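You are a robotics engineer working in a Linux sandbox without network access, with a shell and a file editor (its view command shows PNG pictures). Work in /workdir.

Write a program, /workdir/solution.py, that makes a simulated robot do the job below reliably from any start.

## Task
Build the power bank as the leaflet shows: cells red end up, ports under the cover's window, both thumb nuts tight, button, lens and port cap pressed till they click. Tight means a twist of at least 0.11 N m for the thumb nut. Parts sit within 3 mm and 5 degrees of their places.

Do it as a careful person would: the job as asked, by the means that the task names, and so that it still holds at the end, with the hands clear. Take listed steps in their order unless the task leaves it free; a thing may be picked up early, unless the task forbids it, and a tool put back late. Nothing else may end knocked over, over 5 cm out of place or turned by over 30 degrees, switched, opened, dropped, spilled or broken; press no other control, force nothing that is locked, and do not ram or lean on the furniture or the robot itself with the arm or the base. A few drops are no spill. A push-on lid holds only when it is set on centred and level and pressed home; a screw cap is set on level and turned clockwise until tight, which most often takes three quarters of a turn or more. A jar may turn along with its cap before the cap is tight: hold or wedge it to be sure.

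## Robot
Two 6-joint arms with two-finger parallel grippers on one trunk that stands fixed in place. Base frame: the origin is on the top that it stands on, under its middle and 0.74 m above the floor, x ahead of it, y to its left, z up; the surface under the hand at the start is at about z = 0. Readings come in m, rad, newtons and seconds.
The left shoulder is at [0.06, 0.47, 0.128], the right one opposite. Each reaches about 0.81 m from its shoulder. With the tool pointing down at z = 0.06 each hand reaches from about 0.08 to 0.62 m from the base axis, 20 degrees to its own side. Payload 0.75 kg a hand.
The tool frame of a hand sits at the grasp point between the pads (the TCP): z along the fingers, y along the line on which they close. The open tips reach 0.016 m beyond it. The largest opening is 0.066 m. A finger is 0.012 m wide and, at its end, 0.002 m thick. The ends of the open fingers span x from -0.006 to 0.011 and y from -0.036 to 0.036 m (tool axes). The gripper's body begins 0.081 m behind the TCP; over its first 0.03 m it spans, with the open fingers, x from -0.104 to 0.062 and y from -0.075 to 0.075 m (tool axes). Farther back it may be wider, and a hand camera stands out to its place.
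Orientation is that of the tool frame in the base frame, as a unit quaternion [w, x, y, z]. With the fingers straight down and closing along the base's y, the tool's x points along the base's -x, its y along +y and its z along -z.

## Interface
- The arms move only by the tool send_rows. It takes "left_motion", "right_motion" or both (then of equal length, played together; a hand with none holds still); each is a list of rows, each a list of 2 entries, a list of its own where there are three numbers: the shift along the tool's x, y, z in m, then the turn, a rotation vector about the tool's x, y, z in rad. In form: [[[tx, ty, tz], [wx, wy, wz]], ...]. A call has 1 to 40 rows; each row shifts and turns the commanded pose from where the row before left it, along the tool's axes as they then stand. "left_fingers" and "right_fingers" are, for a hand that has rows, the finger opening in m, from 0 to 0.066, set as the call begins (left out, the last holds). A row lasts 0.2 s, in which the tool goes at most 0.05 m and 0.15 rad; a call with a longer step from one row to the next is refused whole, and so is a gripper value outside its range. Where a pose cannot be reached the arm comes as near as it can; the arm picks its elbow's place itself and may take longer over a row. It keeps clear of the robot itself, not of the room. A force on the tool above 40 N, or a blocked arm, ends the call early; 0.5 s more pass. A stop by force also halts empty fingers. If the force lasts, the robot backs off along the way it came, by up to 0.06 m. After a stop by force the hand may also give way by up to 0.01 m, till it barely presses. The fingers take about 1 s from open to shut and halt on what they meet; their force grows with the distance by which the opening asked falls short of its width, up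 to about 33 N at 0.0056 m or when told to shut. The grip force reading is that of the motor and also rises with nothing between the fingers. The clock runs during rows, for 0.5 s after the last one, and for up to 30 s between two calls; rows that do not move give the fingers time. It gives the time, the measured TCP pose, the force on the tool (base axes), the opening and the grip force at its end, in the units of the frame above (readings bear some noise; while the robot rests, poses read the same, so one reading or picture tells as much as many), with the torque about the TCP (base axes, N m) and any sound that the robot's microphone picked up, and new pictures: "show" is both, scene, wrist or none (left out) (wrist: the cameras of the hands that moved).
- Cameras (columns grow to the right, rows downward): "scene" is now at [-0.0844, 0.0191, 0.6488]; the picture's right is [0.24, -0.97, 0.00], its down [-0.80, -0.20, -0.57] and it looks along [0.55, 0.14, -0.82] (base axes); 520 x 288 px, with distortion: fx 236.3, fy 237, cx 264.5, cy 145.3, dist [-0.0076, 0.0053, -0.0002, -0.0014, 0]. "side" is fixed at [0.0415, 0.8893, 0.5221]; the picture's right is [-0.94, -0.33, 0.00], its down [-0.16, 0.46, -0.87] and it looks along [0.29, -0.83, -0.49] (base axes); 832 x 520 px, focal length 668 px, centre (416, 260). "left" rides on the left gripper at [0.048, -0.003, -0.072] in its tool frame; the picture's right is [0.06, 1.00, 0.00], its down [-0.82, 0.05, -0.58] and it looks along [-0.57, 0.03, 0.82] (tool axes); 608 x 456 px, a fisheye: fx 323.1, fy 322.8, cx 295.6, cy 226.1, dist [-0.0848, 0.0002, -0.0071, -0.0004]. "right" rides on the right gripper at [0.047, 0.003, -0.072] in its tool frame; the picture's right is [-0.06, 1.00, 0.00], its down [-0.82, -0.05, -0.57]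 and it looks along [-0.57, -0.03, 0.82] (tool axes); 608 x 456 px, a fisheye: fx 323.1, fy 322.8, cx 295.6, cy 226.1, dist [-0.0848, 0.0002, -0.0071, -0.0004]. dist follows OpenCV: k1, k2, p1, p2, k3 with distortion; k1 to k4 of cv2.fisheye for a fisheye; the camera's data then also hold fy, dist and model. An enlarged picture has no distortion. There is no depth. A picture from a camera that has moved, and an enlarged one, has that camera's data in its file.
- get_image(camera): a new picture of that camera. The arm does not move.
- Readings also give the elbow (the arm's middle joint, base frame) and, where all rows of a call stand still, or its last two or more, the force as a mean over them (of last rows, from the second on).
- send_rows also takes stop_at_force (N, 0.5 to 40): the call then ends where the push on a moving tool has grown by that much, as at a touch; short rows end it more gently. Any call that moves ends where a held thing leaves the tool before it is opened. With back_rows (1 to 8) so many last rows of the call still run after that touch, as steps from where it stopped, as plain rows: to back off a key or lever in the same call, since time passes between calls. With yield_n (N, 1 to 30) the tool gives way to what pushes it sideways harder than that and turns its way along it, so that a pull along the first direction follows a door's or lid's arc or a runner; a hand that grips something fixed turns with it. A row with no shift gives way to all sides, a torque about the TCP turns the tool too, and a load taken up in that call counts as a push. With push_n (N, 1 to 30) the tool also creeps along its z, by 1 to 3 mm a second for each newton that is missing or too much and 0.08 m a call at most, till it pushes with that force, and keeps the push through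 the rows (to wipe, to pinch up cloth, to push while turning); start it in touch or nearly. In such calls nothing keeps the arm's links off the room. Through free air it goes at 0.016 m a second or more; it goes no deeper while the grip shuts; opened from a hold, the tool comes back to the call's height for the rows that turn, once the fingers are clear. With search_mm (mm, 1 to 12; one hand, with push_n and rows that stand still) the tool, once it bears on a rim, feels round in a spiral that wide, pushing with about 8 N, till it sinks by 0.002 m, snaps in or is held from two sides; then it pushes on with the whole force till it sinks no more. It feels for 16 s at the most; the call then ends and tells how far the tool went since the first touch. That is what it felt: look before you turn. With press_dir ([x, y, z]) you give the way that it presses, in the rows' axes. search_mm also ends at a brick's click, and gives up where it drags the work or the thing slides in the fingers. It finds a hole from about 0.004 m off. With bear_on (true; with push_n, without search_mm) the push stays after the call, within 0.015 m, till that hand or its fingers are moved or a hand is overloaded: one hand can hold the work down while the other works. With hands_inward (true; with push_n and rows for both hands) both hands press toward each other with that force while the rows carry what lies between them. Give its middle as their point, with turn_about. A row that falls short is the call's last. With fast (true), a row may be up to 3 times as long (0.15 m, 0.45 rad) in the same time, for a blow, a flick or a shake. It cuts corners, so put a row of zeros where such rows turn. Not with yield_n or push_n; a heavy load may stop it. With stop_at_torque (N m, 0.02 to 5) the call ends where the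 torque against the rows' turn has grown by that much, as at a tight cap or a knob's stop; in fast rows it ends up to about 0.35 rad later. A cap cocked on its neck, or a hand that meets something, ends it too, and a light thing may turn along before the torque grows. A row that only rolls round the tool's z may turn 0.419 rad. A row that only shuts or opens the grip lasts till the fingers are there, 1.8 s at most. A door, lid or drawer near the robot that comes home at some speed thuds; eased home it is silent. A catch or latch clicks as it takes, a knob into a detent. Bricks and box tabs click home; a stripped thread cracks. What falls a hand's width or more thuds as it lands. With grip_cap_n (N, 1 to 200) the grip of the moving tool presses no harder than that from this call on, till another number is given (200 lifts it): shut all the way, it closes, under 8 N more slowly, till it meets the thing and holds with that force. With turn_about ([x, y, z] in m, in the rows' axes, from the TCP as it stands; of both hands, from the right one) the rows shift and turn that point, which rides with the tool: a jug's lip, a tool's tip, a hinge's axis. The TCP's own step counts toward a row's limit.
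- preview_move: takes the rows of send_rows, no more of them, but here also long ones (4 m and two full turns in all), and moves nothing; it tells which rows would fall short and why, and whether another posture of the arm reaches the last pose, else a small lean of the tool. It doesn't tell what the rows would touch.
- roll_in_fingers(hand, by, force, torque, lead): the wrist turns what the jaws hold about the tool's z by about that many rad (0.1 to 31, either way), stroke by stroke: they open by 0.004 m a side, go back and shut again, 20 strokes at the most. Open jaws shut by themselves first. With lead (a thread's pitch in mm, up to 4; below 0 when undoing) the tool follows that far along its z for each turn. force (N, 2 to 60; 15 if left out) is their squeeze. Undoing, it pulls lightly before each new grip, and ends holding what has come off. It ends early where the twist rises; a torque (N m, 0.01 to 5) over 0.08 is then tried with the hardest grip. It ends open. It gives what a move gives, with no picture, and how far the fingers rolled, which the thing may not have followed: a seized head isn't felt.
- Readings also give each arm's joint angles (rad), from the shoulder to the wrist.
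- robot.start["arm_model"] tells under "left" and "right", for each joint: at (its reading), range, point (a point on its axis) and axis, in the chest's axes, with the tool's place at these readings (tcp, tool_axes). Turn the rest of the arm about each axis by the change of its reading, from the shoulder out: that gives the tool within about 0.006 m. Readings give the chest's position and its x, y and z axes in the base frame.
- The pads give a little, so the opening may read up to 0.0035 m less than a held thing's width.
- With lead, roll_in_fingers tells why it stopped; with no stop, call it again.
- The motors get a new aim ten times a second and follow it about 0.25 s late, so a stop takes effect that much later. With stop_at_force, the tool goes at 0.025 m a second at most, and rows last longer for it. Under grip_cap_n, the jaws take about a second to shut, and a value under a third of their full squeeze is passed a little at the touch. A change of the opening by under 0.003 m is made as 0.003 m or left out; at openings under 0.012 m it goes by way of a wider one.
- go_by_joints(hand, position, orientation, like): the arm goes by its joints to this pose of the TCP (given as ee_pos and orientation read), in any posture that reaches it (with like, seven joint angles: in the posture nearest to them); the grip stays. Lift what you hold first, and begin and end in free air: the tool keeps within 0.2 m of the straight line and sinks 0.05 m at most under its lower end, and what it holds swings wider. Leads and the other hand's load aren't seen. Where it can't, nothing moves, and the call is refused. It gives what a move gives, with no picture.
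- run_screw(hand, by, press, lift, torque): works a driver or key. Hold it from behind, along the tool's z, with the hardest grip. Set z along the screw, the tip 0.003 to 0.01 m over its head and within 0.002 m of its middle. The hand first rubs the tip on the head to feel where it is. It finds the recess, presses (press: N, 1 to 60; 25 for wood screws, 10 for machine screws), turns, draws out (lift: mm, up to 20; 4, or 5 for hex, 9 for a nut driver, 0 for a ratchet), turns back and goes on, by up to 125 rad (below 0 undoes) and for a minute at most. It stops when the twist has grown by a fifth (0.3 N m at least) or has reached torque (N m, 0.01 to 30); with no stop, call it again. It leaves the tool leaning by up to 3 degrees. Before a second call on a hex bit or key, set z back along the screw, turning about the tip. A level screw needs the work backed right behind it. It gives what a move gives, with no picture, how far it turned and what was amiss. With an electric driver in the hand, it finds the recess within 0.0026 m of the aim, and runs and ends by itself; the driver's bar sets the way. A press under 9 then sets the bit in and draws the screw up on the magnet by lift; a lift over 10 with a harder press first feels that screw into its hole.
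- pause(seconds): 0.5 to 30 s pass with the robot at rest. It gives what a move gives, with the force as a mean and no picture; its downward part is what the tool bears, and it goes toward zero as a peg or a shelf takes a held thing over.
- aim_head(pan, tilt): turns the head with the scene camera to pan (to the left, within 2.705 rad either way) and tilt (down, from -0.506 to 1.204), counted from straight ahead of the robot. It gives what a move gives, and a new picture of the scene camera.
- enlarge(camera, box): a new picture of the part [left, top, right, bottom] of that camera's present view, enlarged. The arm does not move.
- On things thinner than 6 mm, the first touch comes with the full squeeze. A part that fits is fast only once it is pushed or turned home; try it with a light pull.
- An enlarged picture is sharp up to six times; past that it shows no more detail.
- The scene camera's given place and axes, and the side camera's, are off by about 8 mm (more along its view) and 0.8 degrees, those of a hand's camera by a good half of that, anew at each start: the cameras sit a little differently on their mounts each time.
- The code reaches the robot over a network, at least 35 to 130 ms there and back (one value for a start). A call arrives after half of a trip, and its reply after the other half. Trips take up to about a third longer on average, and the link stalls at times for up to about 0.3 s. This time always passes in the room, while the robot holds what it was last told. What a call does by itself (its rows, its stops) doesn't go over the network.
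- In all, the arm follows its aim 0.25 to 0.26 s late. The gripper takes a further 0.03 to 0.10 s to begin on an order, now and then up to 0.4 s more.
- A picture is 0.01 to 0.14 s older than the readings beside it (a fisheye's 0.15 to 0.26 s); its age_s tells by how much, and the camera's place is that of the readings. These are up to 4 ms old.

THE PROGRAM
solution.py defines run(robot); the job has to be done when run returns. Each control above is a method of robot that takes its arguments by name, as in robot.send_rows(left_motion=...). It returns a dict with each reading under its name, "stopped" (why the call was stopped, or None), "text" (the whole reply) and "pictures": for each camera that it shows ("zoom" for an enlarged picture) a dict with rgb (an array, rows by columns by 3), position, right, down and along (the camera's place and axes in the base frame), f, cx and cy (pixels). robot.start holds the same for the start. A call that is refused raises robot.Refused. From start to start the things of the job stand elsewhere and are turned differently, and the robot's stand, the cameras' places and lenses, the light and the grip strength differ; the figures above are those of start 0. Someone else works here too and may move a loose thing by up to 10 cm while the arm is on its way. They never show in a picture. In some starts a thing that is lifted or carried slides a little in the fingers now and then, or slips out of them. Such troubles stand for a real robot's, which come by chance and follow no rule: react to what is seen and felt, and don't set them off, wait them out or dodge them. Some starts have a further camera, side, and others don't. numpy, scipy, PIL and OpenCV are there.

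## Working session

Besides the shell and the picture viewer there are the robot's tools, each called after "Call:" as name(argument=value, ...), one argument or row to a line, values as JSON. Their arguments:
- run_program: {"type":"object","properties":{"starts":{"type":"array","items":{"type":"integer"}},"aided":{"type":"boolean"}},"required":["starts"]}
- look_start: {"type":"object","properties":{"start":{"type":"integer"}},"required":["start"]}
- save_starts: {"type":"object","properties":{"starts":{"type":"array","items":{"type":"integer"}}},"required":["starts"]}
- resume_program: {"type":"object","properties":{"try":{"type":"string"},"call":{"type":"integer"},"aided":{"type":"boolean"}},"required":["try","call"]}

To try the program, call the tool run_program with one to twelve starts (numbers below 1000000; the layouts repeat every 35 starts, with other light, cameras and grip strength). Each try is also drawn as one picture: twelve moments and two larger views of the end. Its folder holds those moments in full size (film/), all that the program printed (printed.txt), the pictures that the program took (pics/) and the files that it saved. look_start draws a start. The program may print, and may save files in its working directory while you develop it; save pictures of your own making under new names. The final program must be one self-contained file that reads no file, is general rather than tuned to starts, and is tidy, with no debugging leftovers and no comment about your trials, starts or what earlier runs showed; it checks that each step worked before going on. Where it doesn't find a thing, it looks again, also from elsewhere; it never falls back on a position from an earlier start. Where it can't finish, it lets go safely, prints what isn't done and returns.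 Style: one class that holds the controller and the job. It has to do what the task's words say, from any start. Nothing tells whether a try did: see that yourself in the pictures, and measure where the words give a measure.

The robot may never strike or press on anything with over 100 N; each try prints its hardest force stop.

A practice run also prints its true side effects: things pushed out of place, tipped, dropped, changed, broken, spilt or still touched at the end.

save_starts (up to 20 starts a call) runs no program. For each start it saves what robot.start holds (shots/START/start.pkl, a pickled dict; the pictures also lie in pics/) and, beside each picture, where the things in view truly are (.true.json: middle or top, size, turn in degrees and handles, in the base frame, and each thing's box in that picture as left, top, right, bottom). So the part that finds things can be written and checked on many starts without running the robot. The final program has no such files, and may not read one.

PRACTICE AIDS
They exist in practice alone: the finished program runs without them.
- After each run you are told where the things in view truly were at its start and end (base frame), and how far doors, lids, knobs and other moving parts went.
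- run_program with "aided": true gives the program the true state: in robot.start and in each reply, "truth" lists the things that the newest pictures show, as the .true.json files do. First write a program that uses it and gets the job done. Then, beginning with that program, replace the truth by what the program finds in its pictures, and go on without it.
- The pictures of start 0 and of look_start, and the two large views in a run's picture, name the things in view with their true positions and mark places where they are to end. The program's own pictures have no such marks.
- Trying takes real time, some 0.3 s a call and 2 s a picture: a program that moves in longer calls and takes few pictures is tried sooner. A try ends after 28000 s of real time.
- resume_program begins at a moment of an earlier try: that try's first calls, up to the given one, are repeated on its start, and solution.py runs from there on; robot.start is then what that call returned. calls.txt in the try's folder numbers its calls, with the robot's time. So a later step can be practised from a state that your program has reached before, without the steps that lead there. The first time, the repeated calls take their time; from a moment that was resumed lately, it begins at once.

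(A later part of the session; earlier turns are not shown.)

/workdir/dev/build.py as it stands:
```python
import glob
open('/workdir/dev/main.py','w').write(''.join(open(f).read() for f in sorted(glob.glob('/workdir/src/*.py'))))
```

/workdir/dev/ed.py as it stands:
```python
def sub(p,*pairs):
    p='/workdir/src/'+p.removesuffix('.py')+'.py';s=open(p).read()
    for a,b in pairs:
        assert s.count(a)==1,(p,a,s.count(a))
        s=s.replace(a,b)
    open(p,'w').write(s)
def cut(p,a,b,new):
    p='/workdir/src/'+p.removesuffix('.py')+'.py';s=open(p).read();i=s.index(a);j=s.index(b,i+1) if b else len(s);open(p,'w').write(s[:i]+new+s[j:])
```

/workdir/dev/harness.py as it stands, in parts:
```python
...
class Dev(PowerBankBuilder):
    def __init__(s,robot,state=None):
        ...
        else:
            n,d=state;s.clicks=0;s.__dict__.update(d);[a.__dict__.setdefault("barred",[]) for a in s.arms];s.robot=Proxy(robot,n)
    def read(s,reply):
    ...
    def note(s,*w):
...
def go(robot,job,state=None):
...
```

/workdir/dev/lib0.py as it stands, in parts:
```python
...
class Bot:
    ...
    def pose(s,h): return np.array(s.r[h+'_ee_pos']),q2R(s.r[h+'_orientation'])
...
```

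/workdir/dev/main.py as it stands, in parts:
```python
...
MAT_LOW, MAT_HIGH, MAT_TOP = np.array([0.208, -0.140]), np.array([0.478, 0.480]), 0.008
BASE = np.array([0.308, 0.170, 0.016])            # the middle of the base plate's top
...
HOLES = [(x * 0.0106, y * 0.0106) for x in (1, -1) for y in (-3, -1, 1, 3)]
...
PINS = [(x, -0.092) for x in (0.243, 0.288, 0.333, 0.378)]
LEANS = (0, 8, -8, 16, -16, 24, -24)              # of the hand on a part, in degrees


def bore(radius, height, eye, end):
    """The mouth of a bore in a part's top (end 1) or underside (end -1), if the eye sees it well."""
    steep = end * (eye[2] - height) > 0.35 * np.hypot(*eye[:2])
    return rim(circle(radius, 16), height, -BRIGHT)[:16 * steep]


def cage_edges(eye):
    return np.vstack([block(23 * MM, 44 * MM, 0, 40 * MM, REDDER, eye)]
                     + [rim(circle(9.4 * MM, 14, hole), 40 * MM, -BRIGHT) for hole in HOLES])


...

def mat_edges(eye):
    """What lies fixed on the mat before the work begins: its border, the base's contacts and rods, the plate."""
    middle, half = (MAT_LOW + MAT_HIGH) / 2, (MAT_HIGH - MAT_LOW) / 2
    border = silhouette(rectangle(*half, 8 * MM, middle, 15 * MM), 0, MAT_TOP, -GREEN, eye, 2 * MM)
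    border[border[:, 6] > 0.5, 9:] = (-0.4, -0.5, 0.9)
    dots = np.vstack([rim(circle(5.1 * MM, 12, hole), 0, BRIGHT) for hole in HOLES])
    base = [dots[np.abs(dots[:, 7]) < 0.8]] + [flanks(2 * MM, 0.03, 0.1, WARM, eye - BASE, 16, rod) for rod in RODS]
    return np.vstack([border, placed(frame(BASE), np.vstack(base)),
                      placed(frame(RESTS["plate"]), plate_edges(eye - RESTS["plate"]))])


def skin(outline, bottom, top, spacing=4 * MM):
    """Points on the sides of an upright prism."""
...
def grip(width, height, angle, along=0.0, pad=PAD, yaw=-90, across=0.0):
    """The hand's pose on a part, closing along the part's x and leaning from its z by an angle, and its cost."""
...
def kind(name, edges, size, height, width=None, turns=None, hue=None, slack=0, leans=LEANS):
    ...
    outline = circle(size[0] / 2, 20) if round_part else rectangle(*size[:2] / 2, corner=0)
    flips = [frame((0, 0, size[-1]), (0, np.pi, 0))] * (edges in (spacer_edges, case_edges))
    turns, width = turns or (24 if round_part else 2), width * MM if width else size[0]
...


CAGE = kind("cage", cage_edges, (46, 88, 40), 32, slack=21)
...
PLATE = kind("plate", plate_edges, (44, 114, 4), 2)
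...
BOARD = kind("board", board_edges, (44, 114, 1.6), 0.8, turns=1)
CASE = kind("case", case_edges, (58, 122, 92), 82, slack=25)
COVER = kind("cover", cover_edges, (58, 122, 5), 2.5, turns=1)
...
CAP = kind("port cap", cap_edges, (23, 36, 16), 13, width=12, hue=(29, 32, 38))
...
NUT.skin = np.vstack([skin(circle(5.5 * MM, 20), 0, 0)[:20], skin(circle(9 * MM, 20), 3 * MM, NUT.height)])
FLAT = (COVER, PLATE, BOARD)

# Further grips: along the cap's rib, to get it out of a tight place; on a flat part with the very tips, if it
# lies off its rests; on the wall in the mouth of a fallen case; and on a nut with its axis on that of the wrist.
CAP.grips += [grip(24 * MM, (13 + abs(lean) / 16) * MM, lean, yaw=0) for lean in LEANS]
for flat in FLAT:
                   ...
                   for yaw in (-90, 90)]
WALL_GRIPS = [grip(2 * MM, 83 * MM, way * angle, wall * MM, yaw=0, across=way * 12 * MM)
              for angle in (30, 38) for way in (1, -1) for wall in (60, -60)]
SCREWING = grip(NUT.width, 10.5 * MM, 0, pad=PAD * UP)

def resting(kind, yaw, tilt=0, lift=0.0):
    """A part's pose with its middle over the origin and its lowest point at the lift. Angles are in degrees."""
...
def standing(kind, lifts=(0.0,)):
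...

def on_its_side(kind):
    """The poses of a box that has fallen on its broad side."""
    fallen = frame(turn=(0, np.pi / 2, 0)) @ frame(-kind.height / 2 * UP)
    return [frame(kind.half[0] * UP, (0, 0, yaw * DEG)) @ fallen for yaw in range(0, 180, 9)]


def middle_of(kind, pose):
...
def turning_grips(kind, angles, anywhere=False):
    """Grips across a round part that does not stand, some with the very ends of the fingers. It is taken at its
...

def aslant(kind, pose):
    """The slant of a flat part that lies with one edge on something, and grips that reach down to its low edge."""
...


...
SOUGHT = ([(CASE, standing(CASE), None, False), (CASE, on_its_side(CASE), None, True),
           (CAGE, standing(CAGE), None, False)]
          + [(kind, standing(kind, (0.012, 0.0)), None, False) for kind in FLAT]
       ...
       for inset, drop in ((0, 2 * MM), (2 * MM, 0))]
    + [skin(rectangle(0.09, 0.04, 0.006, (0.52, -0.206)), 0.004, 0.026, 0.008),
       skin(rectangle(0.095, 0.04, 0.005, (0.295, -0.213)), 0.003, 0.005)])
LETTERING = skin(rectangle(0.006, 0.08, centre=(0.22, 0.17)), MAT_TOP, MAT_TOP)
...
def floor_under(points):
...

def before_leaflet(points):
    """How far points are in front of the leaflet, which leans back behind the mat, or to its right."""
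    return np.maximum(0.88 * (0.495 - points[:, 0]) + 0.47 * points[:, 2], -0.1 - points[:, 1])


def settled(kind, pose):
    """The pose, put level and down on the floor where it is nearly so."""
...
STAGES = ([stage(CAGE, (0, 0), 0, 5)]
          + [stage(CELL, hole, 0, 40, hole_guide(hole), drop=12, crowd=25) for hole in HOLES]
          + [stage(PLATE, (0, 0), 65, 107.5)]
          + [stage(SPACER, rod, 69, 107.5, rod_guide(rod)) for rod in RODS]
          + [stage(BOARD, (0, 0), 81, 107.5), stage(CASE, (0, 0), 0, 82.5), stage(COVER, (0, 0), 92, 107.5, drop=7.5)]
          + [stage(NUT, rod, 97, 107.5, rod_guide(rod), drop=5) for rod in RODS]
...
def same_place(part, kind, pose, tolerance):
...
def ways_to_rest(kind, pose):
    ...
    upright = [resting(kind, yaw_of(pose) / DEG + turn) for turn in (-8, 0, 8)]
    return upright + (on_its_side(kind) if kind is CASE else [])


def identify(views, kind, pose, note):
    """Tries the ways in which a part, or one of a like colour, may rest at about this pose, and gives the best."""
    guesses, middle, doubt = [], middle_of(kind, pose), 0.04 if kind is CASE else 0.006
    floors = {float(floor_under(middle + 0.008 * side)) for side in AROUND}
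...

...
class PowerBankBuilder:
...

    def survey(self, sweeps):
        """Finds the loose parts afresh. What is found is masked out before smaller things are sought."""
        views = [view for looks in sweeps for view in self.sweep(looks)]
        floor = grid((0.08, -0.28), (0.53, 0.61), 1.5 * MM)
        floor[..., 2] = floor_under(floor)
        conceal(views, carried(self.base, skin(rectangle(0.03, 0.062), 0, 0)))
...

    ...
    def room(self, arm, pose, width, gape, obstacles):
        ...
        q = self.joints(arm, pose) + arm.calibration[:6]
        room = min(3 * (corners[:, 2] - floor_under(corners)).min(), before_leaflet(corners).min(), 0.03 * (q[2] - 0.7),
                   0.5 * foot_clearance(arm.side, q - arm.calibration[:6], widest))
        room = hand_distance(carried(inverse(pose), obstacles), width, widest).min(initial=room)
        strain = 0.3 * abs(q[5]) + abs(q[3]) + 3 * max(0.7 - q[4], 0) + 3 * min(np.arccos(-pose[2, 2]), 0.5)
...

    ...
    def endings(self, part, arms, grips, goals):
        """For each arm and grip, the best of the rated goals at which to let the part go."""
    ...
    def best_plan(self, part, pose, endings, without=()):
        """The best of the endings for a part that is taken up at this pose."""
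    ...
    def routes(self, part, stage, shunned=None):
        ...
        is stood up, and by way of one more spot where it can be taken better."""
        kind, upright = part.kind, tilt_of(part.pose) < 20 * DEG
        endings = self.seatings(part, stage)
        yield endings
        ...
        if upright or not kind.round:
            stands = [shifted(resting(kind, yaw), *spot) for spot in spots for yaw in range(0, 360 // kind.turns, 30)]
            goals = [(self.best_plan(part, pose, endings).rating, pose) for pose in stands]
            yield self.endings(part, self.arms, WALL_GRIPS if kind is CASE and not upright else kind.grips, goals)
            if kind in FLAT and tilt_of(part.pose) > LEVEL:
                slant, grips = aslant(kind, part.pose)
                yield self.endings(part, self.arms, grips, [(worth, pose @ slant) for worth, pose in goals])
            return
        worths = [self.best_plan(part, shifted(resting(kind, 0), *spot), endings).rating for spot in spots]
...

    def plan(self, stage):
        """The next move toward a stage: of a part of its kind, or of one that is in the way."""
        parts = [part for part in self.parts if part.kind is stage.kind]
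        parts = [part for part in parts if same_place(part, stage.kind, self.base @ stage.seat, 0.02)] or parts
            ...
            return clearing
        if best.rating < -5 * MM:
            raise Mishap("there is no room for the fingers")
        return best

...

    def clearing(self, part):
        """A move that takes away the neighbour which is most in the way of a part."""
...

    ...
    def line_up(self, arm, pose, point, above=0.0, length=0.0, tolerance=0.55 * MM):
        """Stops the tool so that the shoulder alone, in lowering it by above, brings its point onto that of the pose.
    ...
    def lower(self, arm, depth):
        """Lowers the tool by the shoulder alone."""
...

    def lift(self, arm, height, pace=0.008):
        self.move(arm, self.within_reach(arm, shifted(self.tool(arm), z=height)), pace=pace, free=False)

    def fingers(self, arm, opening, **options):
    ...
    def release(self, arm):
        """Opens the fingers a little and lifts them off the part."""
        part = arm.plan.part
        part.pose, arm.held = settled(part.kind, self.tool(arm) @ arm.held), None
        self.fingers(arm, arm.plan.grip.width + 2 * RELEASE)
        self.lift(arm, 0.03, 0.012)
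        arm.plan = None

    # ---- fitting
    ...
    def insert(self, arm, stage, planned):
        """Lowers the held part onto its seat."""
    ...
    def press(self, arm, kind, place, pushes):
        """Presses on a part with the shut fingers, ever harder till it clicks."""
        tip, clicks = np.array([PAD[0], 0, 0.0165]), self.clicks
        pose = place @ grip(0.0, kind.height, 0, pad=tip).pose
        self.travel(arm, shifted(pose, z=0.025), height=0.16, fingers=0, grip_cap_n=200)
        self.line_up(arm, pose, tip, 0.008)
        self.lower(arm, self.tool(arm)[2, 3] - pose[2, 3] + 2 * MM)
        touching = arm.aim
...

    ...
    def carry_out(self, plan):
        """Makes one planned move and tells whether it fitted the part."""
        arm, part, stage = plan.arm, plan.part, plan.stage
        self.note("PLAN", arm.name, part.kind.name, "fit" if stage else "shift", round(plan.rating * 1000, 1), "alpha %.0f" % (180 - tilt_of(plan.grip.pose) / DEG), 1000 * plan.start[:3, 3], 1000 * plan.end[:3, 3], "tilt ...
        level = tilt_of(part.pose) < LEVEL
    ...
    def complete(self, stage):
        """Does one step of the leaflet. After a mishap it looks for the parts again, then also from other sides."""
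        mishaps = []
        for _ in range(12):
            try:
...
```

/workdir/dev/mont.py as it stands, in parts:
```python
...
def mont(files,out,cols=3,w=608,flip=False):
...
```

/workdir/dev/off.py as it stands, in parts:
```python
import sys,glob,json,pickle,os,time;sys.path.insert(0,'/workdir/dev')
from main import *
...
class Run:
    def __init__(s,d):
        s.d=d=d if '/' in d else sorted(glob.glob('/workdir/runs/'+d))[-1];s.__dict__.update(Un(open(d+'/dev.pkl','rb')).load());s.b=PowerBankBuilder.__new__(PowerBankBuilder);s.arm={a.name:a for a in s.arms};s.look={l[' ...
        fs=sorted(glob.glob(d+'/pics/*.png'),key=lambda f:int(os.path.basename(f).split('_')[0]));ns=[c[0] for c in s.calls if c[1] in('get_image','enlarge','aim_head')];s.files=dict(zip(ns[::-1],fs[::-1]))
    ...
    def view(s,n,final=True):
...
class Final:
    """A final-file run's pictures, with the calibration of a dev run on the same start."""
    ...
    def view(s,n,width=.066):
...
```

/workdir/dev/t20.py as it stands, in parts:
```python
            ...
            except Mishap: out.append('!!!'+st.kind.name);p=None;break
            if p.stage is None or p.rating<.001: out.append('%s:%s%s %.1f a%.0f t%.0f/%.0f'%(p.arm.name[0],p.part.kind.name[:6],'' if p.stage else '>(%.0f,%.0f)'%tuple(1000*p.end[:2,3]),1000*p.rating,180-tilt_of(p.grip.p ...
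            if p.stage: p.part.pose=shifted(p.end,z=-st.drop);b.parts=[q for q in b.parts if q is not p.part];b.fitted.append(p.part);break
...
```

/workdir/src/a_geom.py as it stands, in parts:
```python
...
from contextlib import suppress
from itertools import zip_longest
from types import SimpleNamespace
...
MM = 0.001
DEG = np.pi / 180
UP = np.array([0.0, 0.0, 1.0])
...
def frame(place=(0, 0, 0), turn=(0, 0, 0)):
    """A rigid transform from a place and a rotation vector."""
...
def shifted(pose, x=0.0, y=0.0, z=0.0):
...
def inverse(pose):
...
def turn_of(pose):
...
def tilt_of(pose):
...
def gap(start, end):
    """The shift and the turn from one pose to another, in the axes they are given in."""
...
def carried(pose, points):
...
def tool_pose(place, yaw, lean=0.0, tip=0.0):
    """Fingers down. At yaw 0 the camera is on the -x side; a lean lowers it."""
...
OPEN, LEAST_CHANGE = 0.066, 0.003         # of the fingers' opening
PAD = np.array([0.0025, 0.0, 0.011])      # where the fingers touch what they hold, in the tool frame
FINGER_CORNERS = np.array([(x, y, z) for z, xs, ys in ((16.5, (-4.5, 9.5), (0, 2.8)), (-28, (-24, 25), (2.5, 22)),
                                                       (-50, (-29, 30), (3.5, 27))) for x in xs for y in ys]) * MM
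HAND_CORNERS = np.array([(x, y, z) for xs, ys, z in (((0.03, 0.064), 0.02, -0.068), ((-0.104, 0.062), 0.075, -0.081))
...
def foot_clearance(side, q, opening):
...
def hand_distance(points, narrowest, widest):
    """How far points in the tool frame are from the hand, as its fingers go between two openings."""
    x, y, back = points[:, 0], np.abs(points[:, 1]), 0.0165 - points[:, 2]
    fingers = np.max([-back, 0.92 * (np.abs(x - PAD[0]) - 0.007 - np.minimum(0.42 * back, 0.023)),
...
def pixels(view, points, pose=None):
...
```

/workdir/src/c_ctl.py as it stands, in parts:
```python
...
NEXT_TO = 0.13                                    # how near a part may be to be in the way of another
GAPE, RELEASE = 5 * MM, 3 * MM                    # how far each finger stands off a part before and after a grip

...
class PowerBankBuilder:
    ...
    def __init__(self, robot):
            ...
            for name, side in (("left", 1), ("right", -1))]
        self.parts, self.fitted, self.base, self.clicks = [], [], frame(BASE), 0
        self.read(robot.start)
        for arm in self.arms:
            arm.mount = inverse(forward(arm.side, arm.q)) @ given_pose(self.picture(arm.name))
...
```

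View /workdir/tmp/a.jpg

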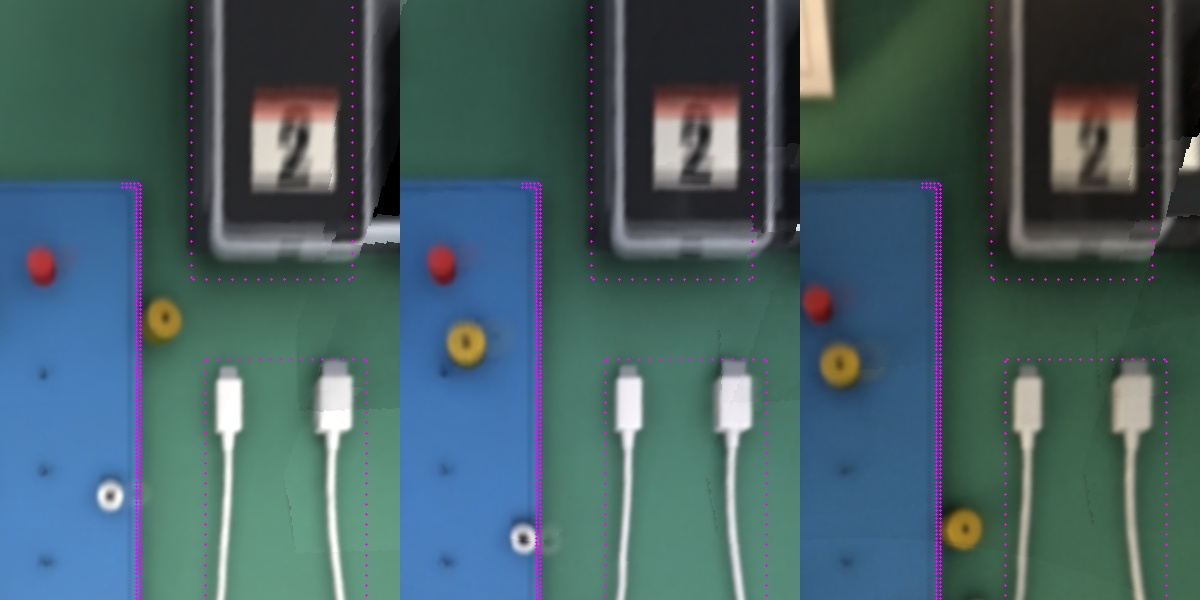

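```bash
cd /workdir; cat > /tmp/e2.py <<'EOF'
import sys;sys.path.insert(0,'/workdir/dev')
from ed import *
sub('b_kit',
("""skin(rectangle(0.09, 0.04, 0.006, (0.52, -0.206)), 0.004, 0.026, 0.008),
       skin(rectangle(0.095, 0.04, 0.005, (0.295, -0.213)), 0.003, 0.005)])""",
"""skin(rectangle(0.09, 0.04, 0.004, (0.525, -0.209)), 0.004, 0.024, 0.006),
       skin(rectangle(0.093, 0.036, 0.004, (0.293, -0.214)), 0.003, 0.005)])"""),
("""def mat_edges(eye):
    \"\"\"What lies fixed on the mat before the work begins: its border, the base's contacts and rods, the plate.\"\"\"
    middle, half = (MAT_LOW + MAT_HIGH) / 2, (MAT_HIGH - MAT_LOW) / 2
    border = silhouette(rectangle(*half, 8 * MM, middle, 15 * MM), 0, MAT_TOP, -GREEN, eye, 2 * MM)
    border[border[:, 6] > 0.5, 9:] = (-0.4, -0.5, 0.9)
""","""def leaflet_edges(_):
    \"\"\"The middle of the line on which the leaflet stands.\"\"\"
    return edge_rows(np.outer(np.linspace(-0.15, 0.15, 30), (0, 1, 0)), (0, 1, 0), (0.47, 0, 0.88), REDDER)


def border_edges(eye):
    middle, half = (MAT_LOW + MAT_HIGH) / 2, (MAT_HIGH - MAT_LOW) / 2
    border = silhouette(rectangle(*half, 8 * MM, middle, 15 * MM), 0, MAT_TOP, -GREEN, eye, 2 * MM)
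    border[border[:, 6] > 0.5, 9:] = (-0.4, -0.5, 0.9)
    return border


def mat_edges(eye):
    \"\"\"What lies fixed on the mat before the work begins: its border, the base's contacts and rods, the plate.\"\"\"
"""),
("""    return np.vstack([border, placed(frame(BASE), np.vstack(base)),""","""    return np.vstack([border_edges(eye), placed(frame(BASE), np.vstack(base)),"""),
)
EOF
python3 /tmp/e2.py; python3 dev/build.py; cat > dev/t84.py <<'EOF'
from off import *
for d in sorted(glob.glob('/workdir/runs/05[136]_*')):
    r=Run(d);ls=[l['n'] for l in r.looks if l['box'] is None][18:30];vs=[r.view(n) for n in ls]
    t=time.time()
    ps=scan(vs[4],leaflet_edges,[frame((.525,.15,0),(0,0,a*DEG)) for a in(-3,-1.5,0,1.5,3)],.03,1)
    f=fit(vs,leaflet_edges,ps[0],(.005,1e-4,1e-4,1e-4,1e-4,.03),4*MM)
    best=max((fit(vs,leaflet_edges,frame((x,.15,0)),(.01,1e-4,1e-4,1e-4,1e-4,.05),10*MM) for x in np.arange(.5,.56,.01)),key=lambda g:g.share)
    g=fit(vs,border_edges,np.eye(4),(.01,.01,1e-4,1e-4,1e-4,.03),8*MM)
    P=frame((.006,.004,0),(0,0,.02));h=fit(vs,border_edges,P,(.01,.01,1e-4,1e-4,1e-4,.03),10*MM)
    print(d[-10:],1000*f.pose[:3,3],turn_of(f.pose)[2:]/DEG,'%.2f'%f.share,'|',1000*best.pose[:1,3],turn_of(best.pose)[2:]/DEG,'%.2f'%best.share,'| mat',1000*(carried(g.pose,BASE)-BASE)[:2],turn_of(g.pose)[2:]/DEG,'%.2f'%g.share,1000*(carried(h.pose,BASE)-BASE)[:2],'%.1fs'%(time.time()-t))
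EOF
cd dev; python3 t84.py
```

```text
51_start72 [530.82 159.22   0.02] [-2.56] 0.92 | [530.39] [-2.57] 0.92 | mat [-0.04 -0.26] [0.01] 0.84 [-0.04 -0.25] 0.4s
51_start73 [532.8  138.74  -0.02] [0.66] 0.85 | [532.7] [0.69] 0.85 | mat [-0.03 -0.08] [0.05] 0.81 [-0.03 -0.08] 0.4s
51_start74 [519.54 148.13   0.03] [4.26] 0.87 | [519.41] [4.26] 0.86 | mat [-0.16 -0.1 ] [0.04] 0.76 [-0.16 -0.09] 0.4s
51_start75 [505.32 155.49   0.01] [1.75] 0.92 | [505.49] [1.74] 0.90 | mat [ 0.13 -0.28] [-0.] 0.82 [ 0.13 -0.27] 0.4s
51_start76 [531.08 148.13   0.02] [4.57] 0.81 | [530.93] [4.59] 0.82 | mat [-0.11 -0.32] [0.06] 0.83 [-0.11 -0.32] 0.4s
51_start97 [530.14 151.84   0.03] [2.14] 0.85 | [530.21] [2.15] 0.86 | mat [ 0.1  -0.05] [0.01] 0.80 [ 0.11 -0.05] 0.4s
51_start98 [525.96 150.     0.01] [-3.41] 0.83 | [525.96] [-3.41] 0.83 | mat [ 0.03 -0.26] [-0.03] 0.82 [ 0.03 -0.25] 0.4s
51_start99 [520.66 146.35   0.  ] [-1.45] 0.87 | [520.7] [-1.44] 0.89 | mat [ 0.11 -0.2 ] [0.02] 0.82 [ 0.11 -0.2 ] 0.4s
3_start100 [536.26 155.26   0.01] [1.85] 0.99 | [536.44] [1.81] 0.99 | mat [-0.11 -0.21] [-0.03] 0.86 [-0.11 -0.21] 0.3s
3_start101 [525.31 142.77   0.03] [0.85] 0.93 | [525.19] [0.9] 0.89 | mat [-0.04 -0.2 ] [-0.] 0.85 [-0.05 -0.2 ] 0.4s
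3_start102 [524.25 150.    -0.01] [0.17] 0.86 | [524.25] [0.16] 0.86 | mat [ 0.02 -0.41] [0.03] 0.82 [ 0.02 -0.42] 0.4s
3_start103 [509.67 148.16   0.03] [-1.08] 0.96 | [509.75] [-1.09] 0.96 | mat [-0.19 -0.09] [0.06] 0.84 [-0.19 -0.09] 0.4s
3_start104 [522.83 144.44   0.03] [3.18] 0.93 | [522.55] [3.19] 0.96 | mat [-0.16  0.01] [0.06] 0.79 [-0.16  0.01] 0.4s
3_start105 [529.36 179.09  -0.02] [-2.27] 0.82 | [528.19] [-2.29] 0.85 | mat [ 0.04 -0.55] [-0.02] 0.79 [ 0.04 -0.55] 0.4s
3_start106 [518.61 142.81   0.01] [1.25] 0.79 | [518.4] [1.27] 0.78 | mat [-0.07 -0.1 ] [-0.01] 0.80 [-0.07 -0.1 ] 0.3s
53_start77 [532.34 159.24   0.01] [1.61] 0.93 | [532.59] [1.58] 0.93 | mat [ 0.03 -0.37] [0.01] 0.81 [ 0.03 -0.37] 0.4s
53_start78 [517.43 179.14   0.02] [-0.43] 0.78 | [517.24] [-0.43] 0.80 | mat [-0.06 -0.1 ] [-0.04] 0.79 [-0.06 -0.1 ] 0.4s
53_start79 [521.8  142.6    0.02] [0.58] 0.90 | [521.7] [0.6] 0.92 | mat [ 0.04 -0.02] [-0.03] 0.85 [ 0.04 -0.02] 0.4s
53_start80 [520.28 151.83   0.01] [3.58] 0.85 | [520.41] [3.61] 0.83 | mat [ 0.11 -0.08] [0.01] 0.76 [ 0.11 -0.08] 0.3s
53_start81 [517.85 151.83   0.03] [4.12] 0.75 | [518.01] [4.1] 0.76 | mat [-0.26 -0.4 ] [0.05] 0.80 [-0.26 -0.4 ] 0.4s
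tart123457 [520.39 148.13  -0.02] [1.13] 0.84 | [520.35] [1.13] 0.85 | mat [0.03 0.29] [-0.02] 0.82 [0.03 0.29] 0.4s
_start7024 [502.61 162.48   0.01] [-0.95] 0.81 | [502.4] [-0.93] 0.73 | mat [-0.01  0.  ] [-0.03] 0.80 [-0.02  0.  ] 0.4s
_start7025 [533.61 142.69   0.05] [1.98] 0.87 | [533.33] [1.98] 0.88 | mat [ 0.19 -0.26] [-0.] 0.77 [ 0.18 -0.25] 0.4s
_start7028 [525.87 148.17   0.01] [-3.3] 0.88 | [525.96] [-3.31] 0.87 | mat [-0.08 -0.18] [0.01] 0.81 [-0.08 -0.18] 0.4s
_start7029 [520.28 148.18   0.01] [-1.43] 0.86 | [520.32] [-1.41] 0.84 | mat [-0.02 -0.06] [0.02] 0.80 [-0.02 -0.05] 0.4s
```

```bash
cd /workdir; ls runs/055_start7029/ runs/055_start7029/film | head -40; python3 - <<'EOF'
import cv2,glob
im=cv2.imread(glob.glob('/workdir/start0/pics/000_side.png')[0]);print(im.shape)
cv2.imwrite('/workdir/tmp/a.jpg',im)
EOF
```

```text
runs/055_start7029/:
calls.txt
film
film.png
pics
printed.txt
solution.py

runs/055_start7029/film:
00_0s.png
01_28s.png
02_77s.png
03_118s.png
04_218s.png
05_302s.png
06_483s.png
07_662s.png
08_817s.png
09_955s.png
10_1174s.png
11_1312s.png
(520, 832, 3)
```

View /workdir/tmp/a.jpg

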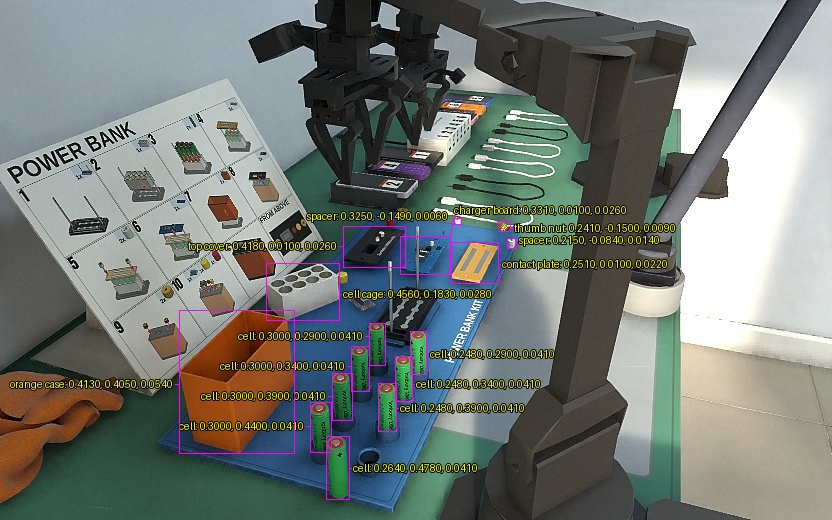

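```bash
cd /workdir; cat runs/055_start7028/printed.txt; tail -3 runs/055_start7028/calls.txt; cat > dev/t85.py <<'EOF'
from off import *
f=Final('055_start7028','056_start7028');a,b=pickle.load(open('/workdir/tmp/w7028.pkl','rb'))[0],None
ns=pickle.load(open('/workdir/tmp/w7028.pkl','rb'));print(ns)
ims=[]
for n in ns:
    v=f.view(n);p=pixels(v,np.array([.443,.216,.03]));d=np.linalg.norm(v.pose[:3,3]-(.443,.216,.03))
    if 70<p[0]<540 and 70<p[1]<390 and (np.array([.443,.216,.03])-v.pose[:3,3])@v.pose[:3,2]>0:
        x,y=p.astype(int);ims.append(cv2.resize(v.rgb[y-70:y+70,x-70:x+70,::-1],(300,300),interpolation=cv2.INTER_CUBIC))
mont(ims[:12],'/workdir/tmp/a.jpg',4,300)
EOF
cd dev; python3 t85.py
```

```text
cage: it slipped out of the fingers
cage: it is not to be seen
cage: it is not to be seen
cage: it is not to be seen
cage: it is not to be seen
Stopped: cage: it is not to be seen. Not fitted: cage, cell, cell, cell, cell, cell, cell, cell, cell, plate, spacer, spacer, board, case, cover, thumb nut, thumb nut, button, lens, port cap
473 649.6 s pause
474 649.7 s get_image
475 666.6 s send_rows
[395, 398, 401, 404, 407, 410, 413, 416, 419, 423, 426, 429, 433, 436, 439, 442, 445, 448, 451, 454, 457, 460, 464, 467, 471, 474]
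```

View /workdir/tmp/a.jpg

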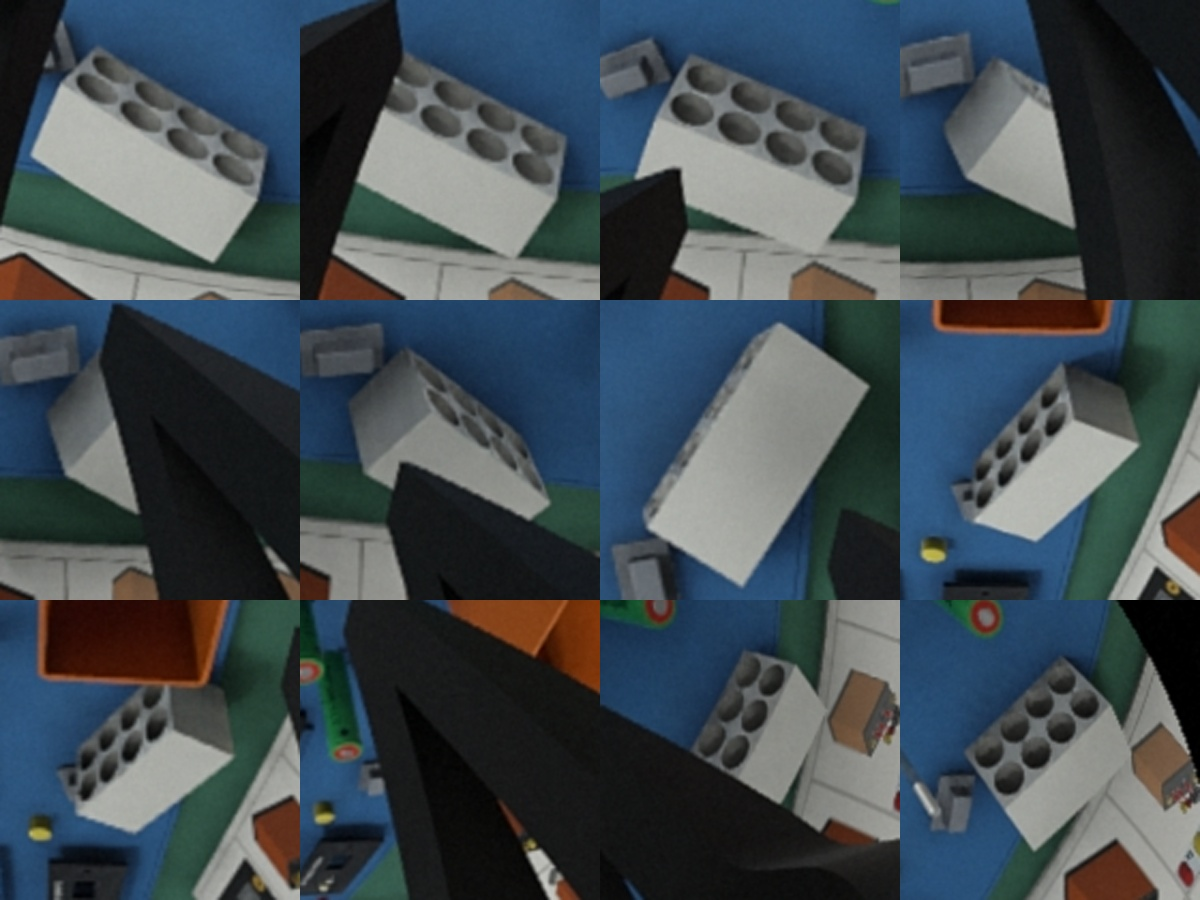

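```bash
cd /workdir; cat > /tmp/e3.py <<'EOF'
import sys;sys.path.insert(0,'/workdir/dev')
from ed import *
sub('a_geom',
("""PAD = np.array([0.0025, 0.0, 0.011])      # where the fingers touch what they hold, in the tool frame
""","""PAD = np.array([0.0025, 0.0, 0.011])      # where the fingers touch what they hold, in the tool frame
TIP = np.array([0.0025, 0.0, 0.0165])     # and the middle of their ends
"""),
("""np.abs(points[:, 1]), 0.0165 - points[:, 2]""","""np.abs(points[:, 1]), TIP[2] - points[:, 2]"""))
sub('b_kit',
("""def bore(radius, height, eye, end):""","""def bore(radius, height, eye, end, centre=(0, 0)):"""),
("""    return rim(circle(radius, 16), height, -BRIGHT)[:16 * steep]""","""    return rim(circle(radius, 16, centre), height, -BRIGHT)[:16 * steep]"""),
("""    return np.vstack([block(23 * MM, 44 * MM, 0, 40 * MM, REDDER, eye)]
                     + [rim(circle(9.4 * MM, 14, hole), 40 * MM, -BRIGHT) for hole in HOLES])
""","""    mouths = [bore(9.4 * MM, (20 + 20 * end) * MM, eye, end, hole) for hole in HOLES for end in (1, -1)]
    return np.vstack([block(23 * MM, 44 * MM, 0, 40 * MM, REDDER, eye), *mouths])
"""),
("""(edges in (spacer_edges, case_edges))""","""(edges in (cage_edges, spacer_edges, case_edges))"""),
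("""# Further grips: along the cap's rib, to get it out of a tight place; on a flat part with the very tips, if it
# lies off its rests; on the wall in the mouth of a fallen case; and on a nut with its axis on that of the wrist.
""","""# Further grips: along the cap's rib, to get it out of a tight place; on a flat part with the very tips, if it
# lies off its rests; and on a nut with its axis on that of the wrist.
"""),
("""WALL_GRIPS = [grip(2 * MM, 83 * MM, way * angle, wall * MM, yaw=0, across=way * 12 * MM)
              for angle in (30, 38) for way in (1, -1) for wall in (60, -60)]
""",""),
("""def on_its_side(kind):
    \"\"\"The poses of a box that has fallen on its broad side.\"\"\"
    fallen = frame(turn=(0, np.pi / 2, 0)) @ frame(-kind.height / 2 * UP)
    return [frame(kind.half[0] * UP, (0, 0, yaw * DEG)) @ fallen for yaw in range(0, 180, 9)]
""","""def on_its_side(kind, tilt=90, yaws=range(0, 180, 9)):
    \"\"\"The poses of a box that has tipped over its long edge.\"\"\"
    tipped = frame(turn=(0, tilt * DEG, 0)) @ frame(-kind.height / 2 * UP)
    return [frame(-carried(tipped, kind.skin)[:, 2].min() * UP, (0, 0, yaw * DEG)) @ tipped for yaw in yaws]
"""),
("""def aslant(kind, pose):""","""def grips_for(kind, pose):
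    \"\"\"The grips on a part as it lies. A fallen case is taken by the wall in its mouth, a cage by its faces.\"\"\"
    if tilt_of(pose) < FALLEN or kind in FLAT or kind is CAP:
        return kind.grips
    if kind.round:
        return turning_grips(kind, (90,), anywhere=True)
    if kind is CASE:
        return [grip(2 * MM, 83 * MM, way * angle, wall * MM, yaw=0, across=way * 12 * MM)
                for angle in (30, 38) for way in (1, -1) for wall in (60, -60)]
    grips = [grip(kind.height, 38 * MM, lean, along * MM) for lean in LEANS[:5] for along in (0, 21, -21)]
    for each in grips:
        each.pose = inverse(on_its_side(kind)[0]) @ each.pose
    return grips


def aslant(kind, pose):"""),
("""LEANS = (0, 8, -8, 16, -16, 24, -24)              # of the hand on a part, in degrees
""","""LEANS = (0, 8, -8, 16, -16, 24, -24)              # of the hand on a part, in degrees
FALLEN = 20 * DEG                                 # the tilt from which a part no longer counts as standing
"""),
("""           (CAGE, standing(CAGE), None, False)]""","""           (CAGE, standing(CAGE), None, False), (CAGE, on_its_side(CAGE), None, True)]"""),
("""def before_leaflet(points):
    \"\"\"How far points are in front of the leaflet, which leans back behind the mat, or to its right.\"\"\"
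    return np.maximum(0.88 * (0.495 - points[:, 0]) + 0.47 * points[:, 2], -0.1 - points[:, 1])
""","""def before_leaflet(foot, points):
    \"\"\"How far points are at least in front of the leaflet, which leans back from its foot, or to its right.\"\"\"
    return np.maximum(carried(inverse(foot), points) @ (-0.88, 0, 0.38), -0.1 - points[:, 1])


def top_of(kind, pose):
    \"\"\"The point of a part that lies over its middle.\"\"\"
    slant = max(abs(pose[2, 2]) / (kind.height / 2), np.hypot(*pose[2, :2]) / kind.half[0])
    return middle_of(kind, pose) + UP / slant
"""),
("""    return upright + (on_its_side(kind) if kind is CASE else [])""","""    return upright + (on_its_side(kind) if kind in BOXES else [])"""),
("""0.04 if kind is CASE else 0.006""","""0.04 if kind in BOXES else 0.006"""),
("""FLAT = (COVER, PLATE, BOARD)
""","""FLAT, BOXES = (COVER, PLATE, BOARD), (CAGE, CASE)
"""),
)
sub('c_ctl',
("""        self.parts, self.fitted, self.base, self.clicks = [], [], frame(BASE), 0
""","""        self.parts, self.fitted, self.base, self.clicks = [], [], frame(BASE), 0
        self.leaflet = frame((MAT_HIGH[0] + 0.015, 0, 0))      # till it is measured, as near as it could stand
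"""))
sub('d_find',
("""    def survey(self, sweeps):""","""    def take_bearings(self, views):
        \"\"\"Follows the mat, should that have been pushed, and measures where the leaflet stands.\"\"\"
        mat = fit(views, border_edges, np.eye(4), (0.01, 0.01, 1e-4, 1e-4, 1e-4, 0.03), 10 * MM)
        corners = np.c_[(MAT_LOW, MAT_HIGH), (0, 0)]
        self.note("mat", 1000 * (carried(mat.pose, corners) - corners).ravel(), round(mat.share, 2))
        if mat.share > 0.5 and np.abs(carried(mat.pose, corners) - corners).max() > 1.5 * MM:
            for arm in self.arms:
                arm.foot = inverse(mat.pose) @ arm.foot
            for view in views:
                view.pose = inverse(mat.pose) @ view.pose
        feet = [fit(views, leaflet_edges, frame((x, 0.15, 0)), (0.01, 1e-4, 1e-4, 1e-4, 1e-4, 0.05), 10 * MM)
                for x in np.arange(0.5, 0.56, 0.01)]
        foot = max(feet, key=lambda guess: guess.share)
        if foot.share > 0.6:
            self.leaflet = foot.pose

    def survey(self, sweeps):"""),
("""        floor = grid((0.08, -0.28), (0.53, 0.61), 1.5 * MM)
""","""        self.take_bearings(views)
        floor = grid((0.08, -0.28), (0.55, 0.61), 1.5 * MM)
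"""))
sub('e_plan',
("""        room = min(3 * (corners[:, 2] - floor_under(corners)).min(), before_leaflet(corners).min(), 0.03 * (q[2] - 0.7),
                   0.5 * foot_clearance(arm.side, q - arm.calibration[:6], widest))
""","""        room = min(3 * (corners[:, 2] - floor_under(corners)).min(), before_leaflet(self.leaflet, corners).min(),
                   0.03 * (q[2] - 0.7), 0.5 * foot_clearance(arm.side, q - arm.calibration[:6], widest))
"""),
("""        kind, upright = part.kind, tilt_of(part.pose) < 20 * DEG
""","""        kind, upright = part.kind, tilt_of(part.pose) < FALLEN
"""),
("""            stands = [shifted(resting(kind, yaw), *spot) for spot in spots for yaw in range(0, 360 // kind.turns, 30)]
            goals = [(self.best_plan(part, pose, endings).rating, pose) for pose in stands]
            yield self.endings(part, self.arms, WALL_GRIPS if kind is CASE and not upright else kind.grips, goals)
""","""            stands = [shifted(resting(kind, yaw), *spot) for spot in spots for yaw in range(0, 360 // kind.turns, 30)]
            goals = [(self.best_plan(part, pose, endings).rating, pose) for pose in stands]
            if kind is CAGE and not upright:      # it is left on an edge, from which it falls upright
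                edges = on_its_side(kind, 30, (0, 180))
                goals = [(worth, pose @ edge) for worth, pose in goals for edge in edges]
            yield self.endings(part, self.arms, grips_for(kind, part.pose), goals)
"""),
("""    def plan(self, stage):
        \"\"\"The next move toward a stage: of a part of its kind, or of one that is in the way.\"\"\"
""","""    def plan(self, stage):
        \"\"\"The next move toward a stage: of a part of its kind, or of one that is in the way, or else a stroke.\"\"\"
"""),
("""        if best.rating < -5 * MM:
            raise Mishap""","""        if best.rating < 0 and self.strokes < 3:
            stroke = max((self.raking(part) for part in parts), key=lambda plan: plan.rating)
            if stroke.rating > best.rating + 1.5 * MM:
                return stroke
        if best.rating < -5 * MM:
            raise Mishap"""),
)
cut('e_plan',"    def clearing(self, part):",None,'''    def ease(self, part, pose, without=()):
        """How well a part could be taken up at a pose, wherever it were to go."""
        anywhere = [SimpleNamespace(arm=arm, grip=grip, rating=0.01)
                    for arm in self.arms for grip in grips_for(part.kind, pose)]
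        return self.best_plan(part, pose, anywhere, without).rating

    def clearing(self, part):
        """A move that takes away the neighbour which is most in the way of a part."""
        near = [other for other in self.parts if other is not part and same_place(other, part.kind, part.pose, NEXT_TO)]
        gains = [self.ease(part, part.pose, [other]) for other in near]
        if max(gains, default=-1) < self.ease(part, part.pose) + 0.3 * MM:
            return SimpleNamespace(rating=-1.0)
        other = near[np.argmax(gains)]
        routes = list(self.routes(other, next(stage for stage in STAGES if stage.kind is other.kind), part))
        return self.best_plan(other, other.pose, routes[-1])

    def raking(self, part):
        """A stroke of the shut fingers on top of a part that draws it to where it is easier to take."""
        kind, obstacles, best = part.kind, self.obstacles(part.pose, [part]), SimpleNamespace(rating=-1.0)
        nearest, now = KDTree(obstacles), self.ease(part, part.pose)
        for heading in np.arange(0, 2 * np.pi, np.pi / 8):
            way = np.array([np.cos(heading), np.sin(heading), 0])
            places = [shifted(part.pose, *way * length) for length in np.linspace(0, RAKE, 6)]
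            skins = [carried(place, kind.skin) for place in places]
            gaps = [min(nearest.query(points)[0].min(), before_leaflet(self.leaflet, points).min()) for points in skins]
            worth = self.ease(part, places[-1]) + 0.1 * self.ease(part, places[2])
            if min(gaps[2:]) < min(gaps[0], 3 * MM) or worth < now + 1.5 * MM:
                continue
            for arm, yaw, lean in product(self.arms, (heading, heading + np.pi), (0, 12, -12)):
                start = tool_pose(top_of(kind, part.pose) - 0.2 * RAKE * way, yaw, lean * DEG) @ frame(-TIP)
                end = shifted(start, *RAKE * way)
                room = min(self.room(arm, pose, 0, 0, obstacles) for pose in (start, end))
                rating = min(worth, room + 2 * MM) + 0.1 * room + 0.1 * min(*gaps[2:], 0.01) - 0.04 * MM * abs(lean)
                if rating > best.rating:
                    best = SimpleNamespace(arm=arm, part=part, grip=None, start=start, end=end, rating=rating)
        return best

''')
sub('a_geom',("from itertools import zip_longest","from itertools import product, zip_longest"))
sub('c_ctl',
("""GAPE, RELEASE =""","""RAKE = 0.022                                      # the length of a stroke that draws a part out of a tight place
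GAPE, RELEASE ="""),
("""        self.parts, self.fitted, self.base, self.clicks = [], [], frame(BASE), 0
""","""        self.parts, self.fitted, self.base, self.clicks, self.strokes = [], [], frame(BASE), 0, 0
"""))
sub('f_hand',
("""        \"\"\"Opens the fingers a little and lifts them off the part.\"\"\"
        part = arm.plan.part
        part.pose, arm.held = settled(part.kind, self.tool(arm) @ arm.held), None
        self.fingers(arm, arm.plan.grip.width + 2 * RELEASE)
        self.lift(arm, 0.03, 0.012)
        arm.plan = None
""","""        \"\"\"Opens the fingers a little and draws them up along the part's faces.\"\"\"
        part, across = arm.plan.part, self.tool(arm)[:3, 1]
        part.pose, arm.held = settled(part.kind, self.tool(arm) @ arm.held), None
        self.fingers(arm, arm.plan.grip.width + 2 * RELEASE)
        upward = UP - across[2] * across * (abs(across[2]) > 0.5)
        self.lift(arm, 0.03, 0.012, upward / np.linalg.norm(upward))
        arm.plan = None

    def rake(self, plan):
        \"\"\"Lays the shut fingers on a part and draws it along.\"\"\"
        arm, plan.part.sure = plan.arm, False
        self.strokes += 1
        self.travel(arm, shifted(plan.start, z=0.025), fingers=0, grip_cap_n=200)
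        self.line_up(arm, plan.start, TIP, 0.008, tolerance=1 * MM)
        self.lower(arm, self.tool(arm)[2, 3] - plan.start[2, 3] + 2.5 * MM)
        self.note("rake from", 1000 * gap(plan.start, self.tool(arm)), arm.force)
        self.move(arm, shifted(plan.end, z=-2.5 * MM), pace=0.002, free=False)
        self.note("rake to", 1000 * gap(plan.end, self.tool(arm)), arm.force)
        self.lift(arm, 0.03, 0.004)
"""),
("""    def lift(self, arm, height, pace=0.008):
        self.move(arm, self.within_reach(arm, shifted(self.tool(arm), z=height)), pace=pace, free=False)
""","""    def lift(self, arm, height, pace=0.008, way=UP):
        self.move(arm, self.within_reach(arm, shifted(self.tool(arm), *height * way)), pace=pace, free=False)
"""),
("""        tip, clicks = np.array([PAD[0], 0, 0.0165]), self.clicks
        pose = place @ grip(0.0, kind.height, 0, pad=tip).pose
""","""        pose, clicks = place @ grip(0.0, kind.height, 0, pad=TIP).pose, self.clicks
"""),
("""        self.line_up(arm, pose, tip, 0.008)
""","""        self.line_up(arm, pose, TIP, 0.008)
"""),
("""        arm, part, stage = plan.arm, plan.part, plan.stage
""","""        if plan.grip is None:
            self.note("PLAN rake", plan.arm.name, plan.part.kind.name, round(plan.rating * 1000, 1), 1000 * plan.start[:3, 3], 1000 * gap(plan.start, plan.end)[:2])
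            self.rake(plan)
            self.survey(SWEEPS[:1])
            return False
        arm, part, stage = plan.arm, plan.part, plan.stage
"""),
("""        mishaps = []
""","""        mishaps, self.strokes = [], 0
"""),
)
EOF
python3 /tmp/e3.py; python3 dev/build.py; sed -i 's/s.clicks=0;s.__dict__.update(d)/s.clicks=s.strokes=0;s.leaflet=frame((.495,0,0));s.__dict__.update(d)/' dev/harness.py; sed -i 's/s.b=PowerBankBuilder.__new__(PowerBankBuilder);/s.b=PowerBankBuilder.__new__(PowerBankBuilder);s.b.strokes=0;s.b.leaflet=frame((.505,.15,0));/' dev/off.py; cat dev/t60.py; cd dev; sed -i "s/            if p.stage is None or p.rating<.001/            if p.grip is None: out.append('RAKE '+st.kind.name);p=None;break\n            if p.stage is None or p.rating<.001/" t20.py; time python3 t20.py 0 1 2 3
```

```text
from off import *
n,d=Un(open(f'/workdir/runs/{sys.argv[1]}/ck_{sys.argv[2]}.pkl','rb')).load();b=PowerBankBuilder.__new__(PowerBankBuilder);b.__dict__.update(d);b.note=print
kind=[k for k in KINDS.values() if k.name.startswith(sys.argv[3])][0]
st=[s for s in STAGES if s.kind is kind][0];p=[p for p in b.parts if p.kind is st.kind][0];print(1000*p.pose[:3,3],p.pose[:3,:3])
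ob=b.obstacles(p.pose,[p]);out=[]
for a in b.arms:
 for g in p.kind.grips:
  for each in p.pose@p.kind.alike:
    T=each@g.pose
    if b.reaches(a,T):
        q=b.joints(a,T)+a.calibration[:6];w=g.width+2*GAPE;c=carried(T,np.vstack([*finger_points(w),HAND_CORNERS]))
        out.append((1000*b.room(a,T,g.width,GAPE,ob),a.side,180-tilt_of(T)/DEG,yaw_of(each)/DEG,b.reaches(a,shifted(T,z=.04)),1000*(c[:,2]-floor_under(c)).min(),1000*before_leaflet(c).min(),1000*hand_distance(carried(inverse(T),ob),g.width,w).min(),1000*hand_distance(carried(inverse(T),ob),g.width,w-.004).min(),*q))
print('room side lean yaw up floor leaflet hand hand3 q')
for o in sorted(out)[::-1][:10]: print(np.array(o))
t=time.time()
try: pl=b.plan(st);print(pl.arm.name,pl.part.kind.name,pl.rating*1000,pl.start[:3,3],pl.end[:3,3],time.time()-t)
except Mishap as m: print(m)
0 o0.00 14s r:spacer>(360,-70) 2.1 a0 t0/0 | r:thumb >(291,9) 3.7 a40 t2/26
1 o0.00 5s r:thumb >(290,10) 3.7 a0 t0/0
2 o0.00 3s 
3 o0.05 7s r:spacer>(360,-70) 1.2 a0 t0/0 | r:thumb >(290,-50) 4.9 a0 t0/0
real	0m29.320s
user	0m29.456s
sys	0m0.044s
```

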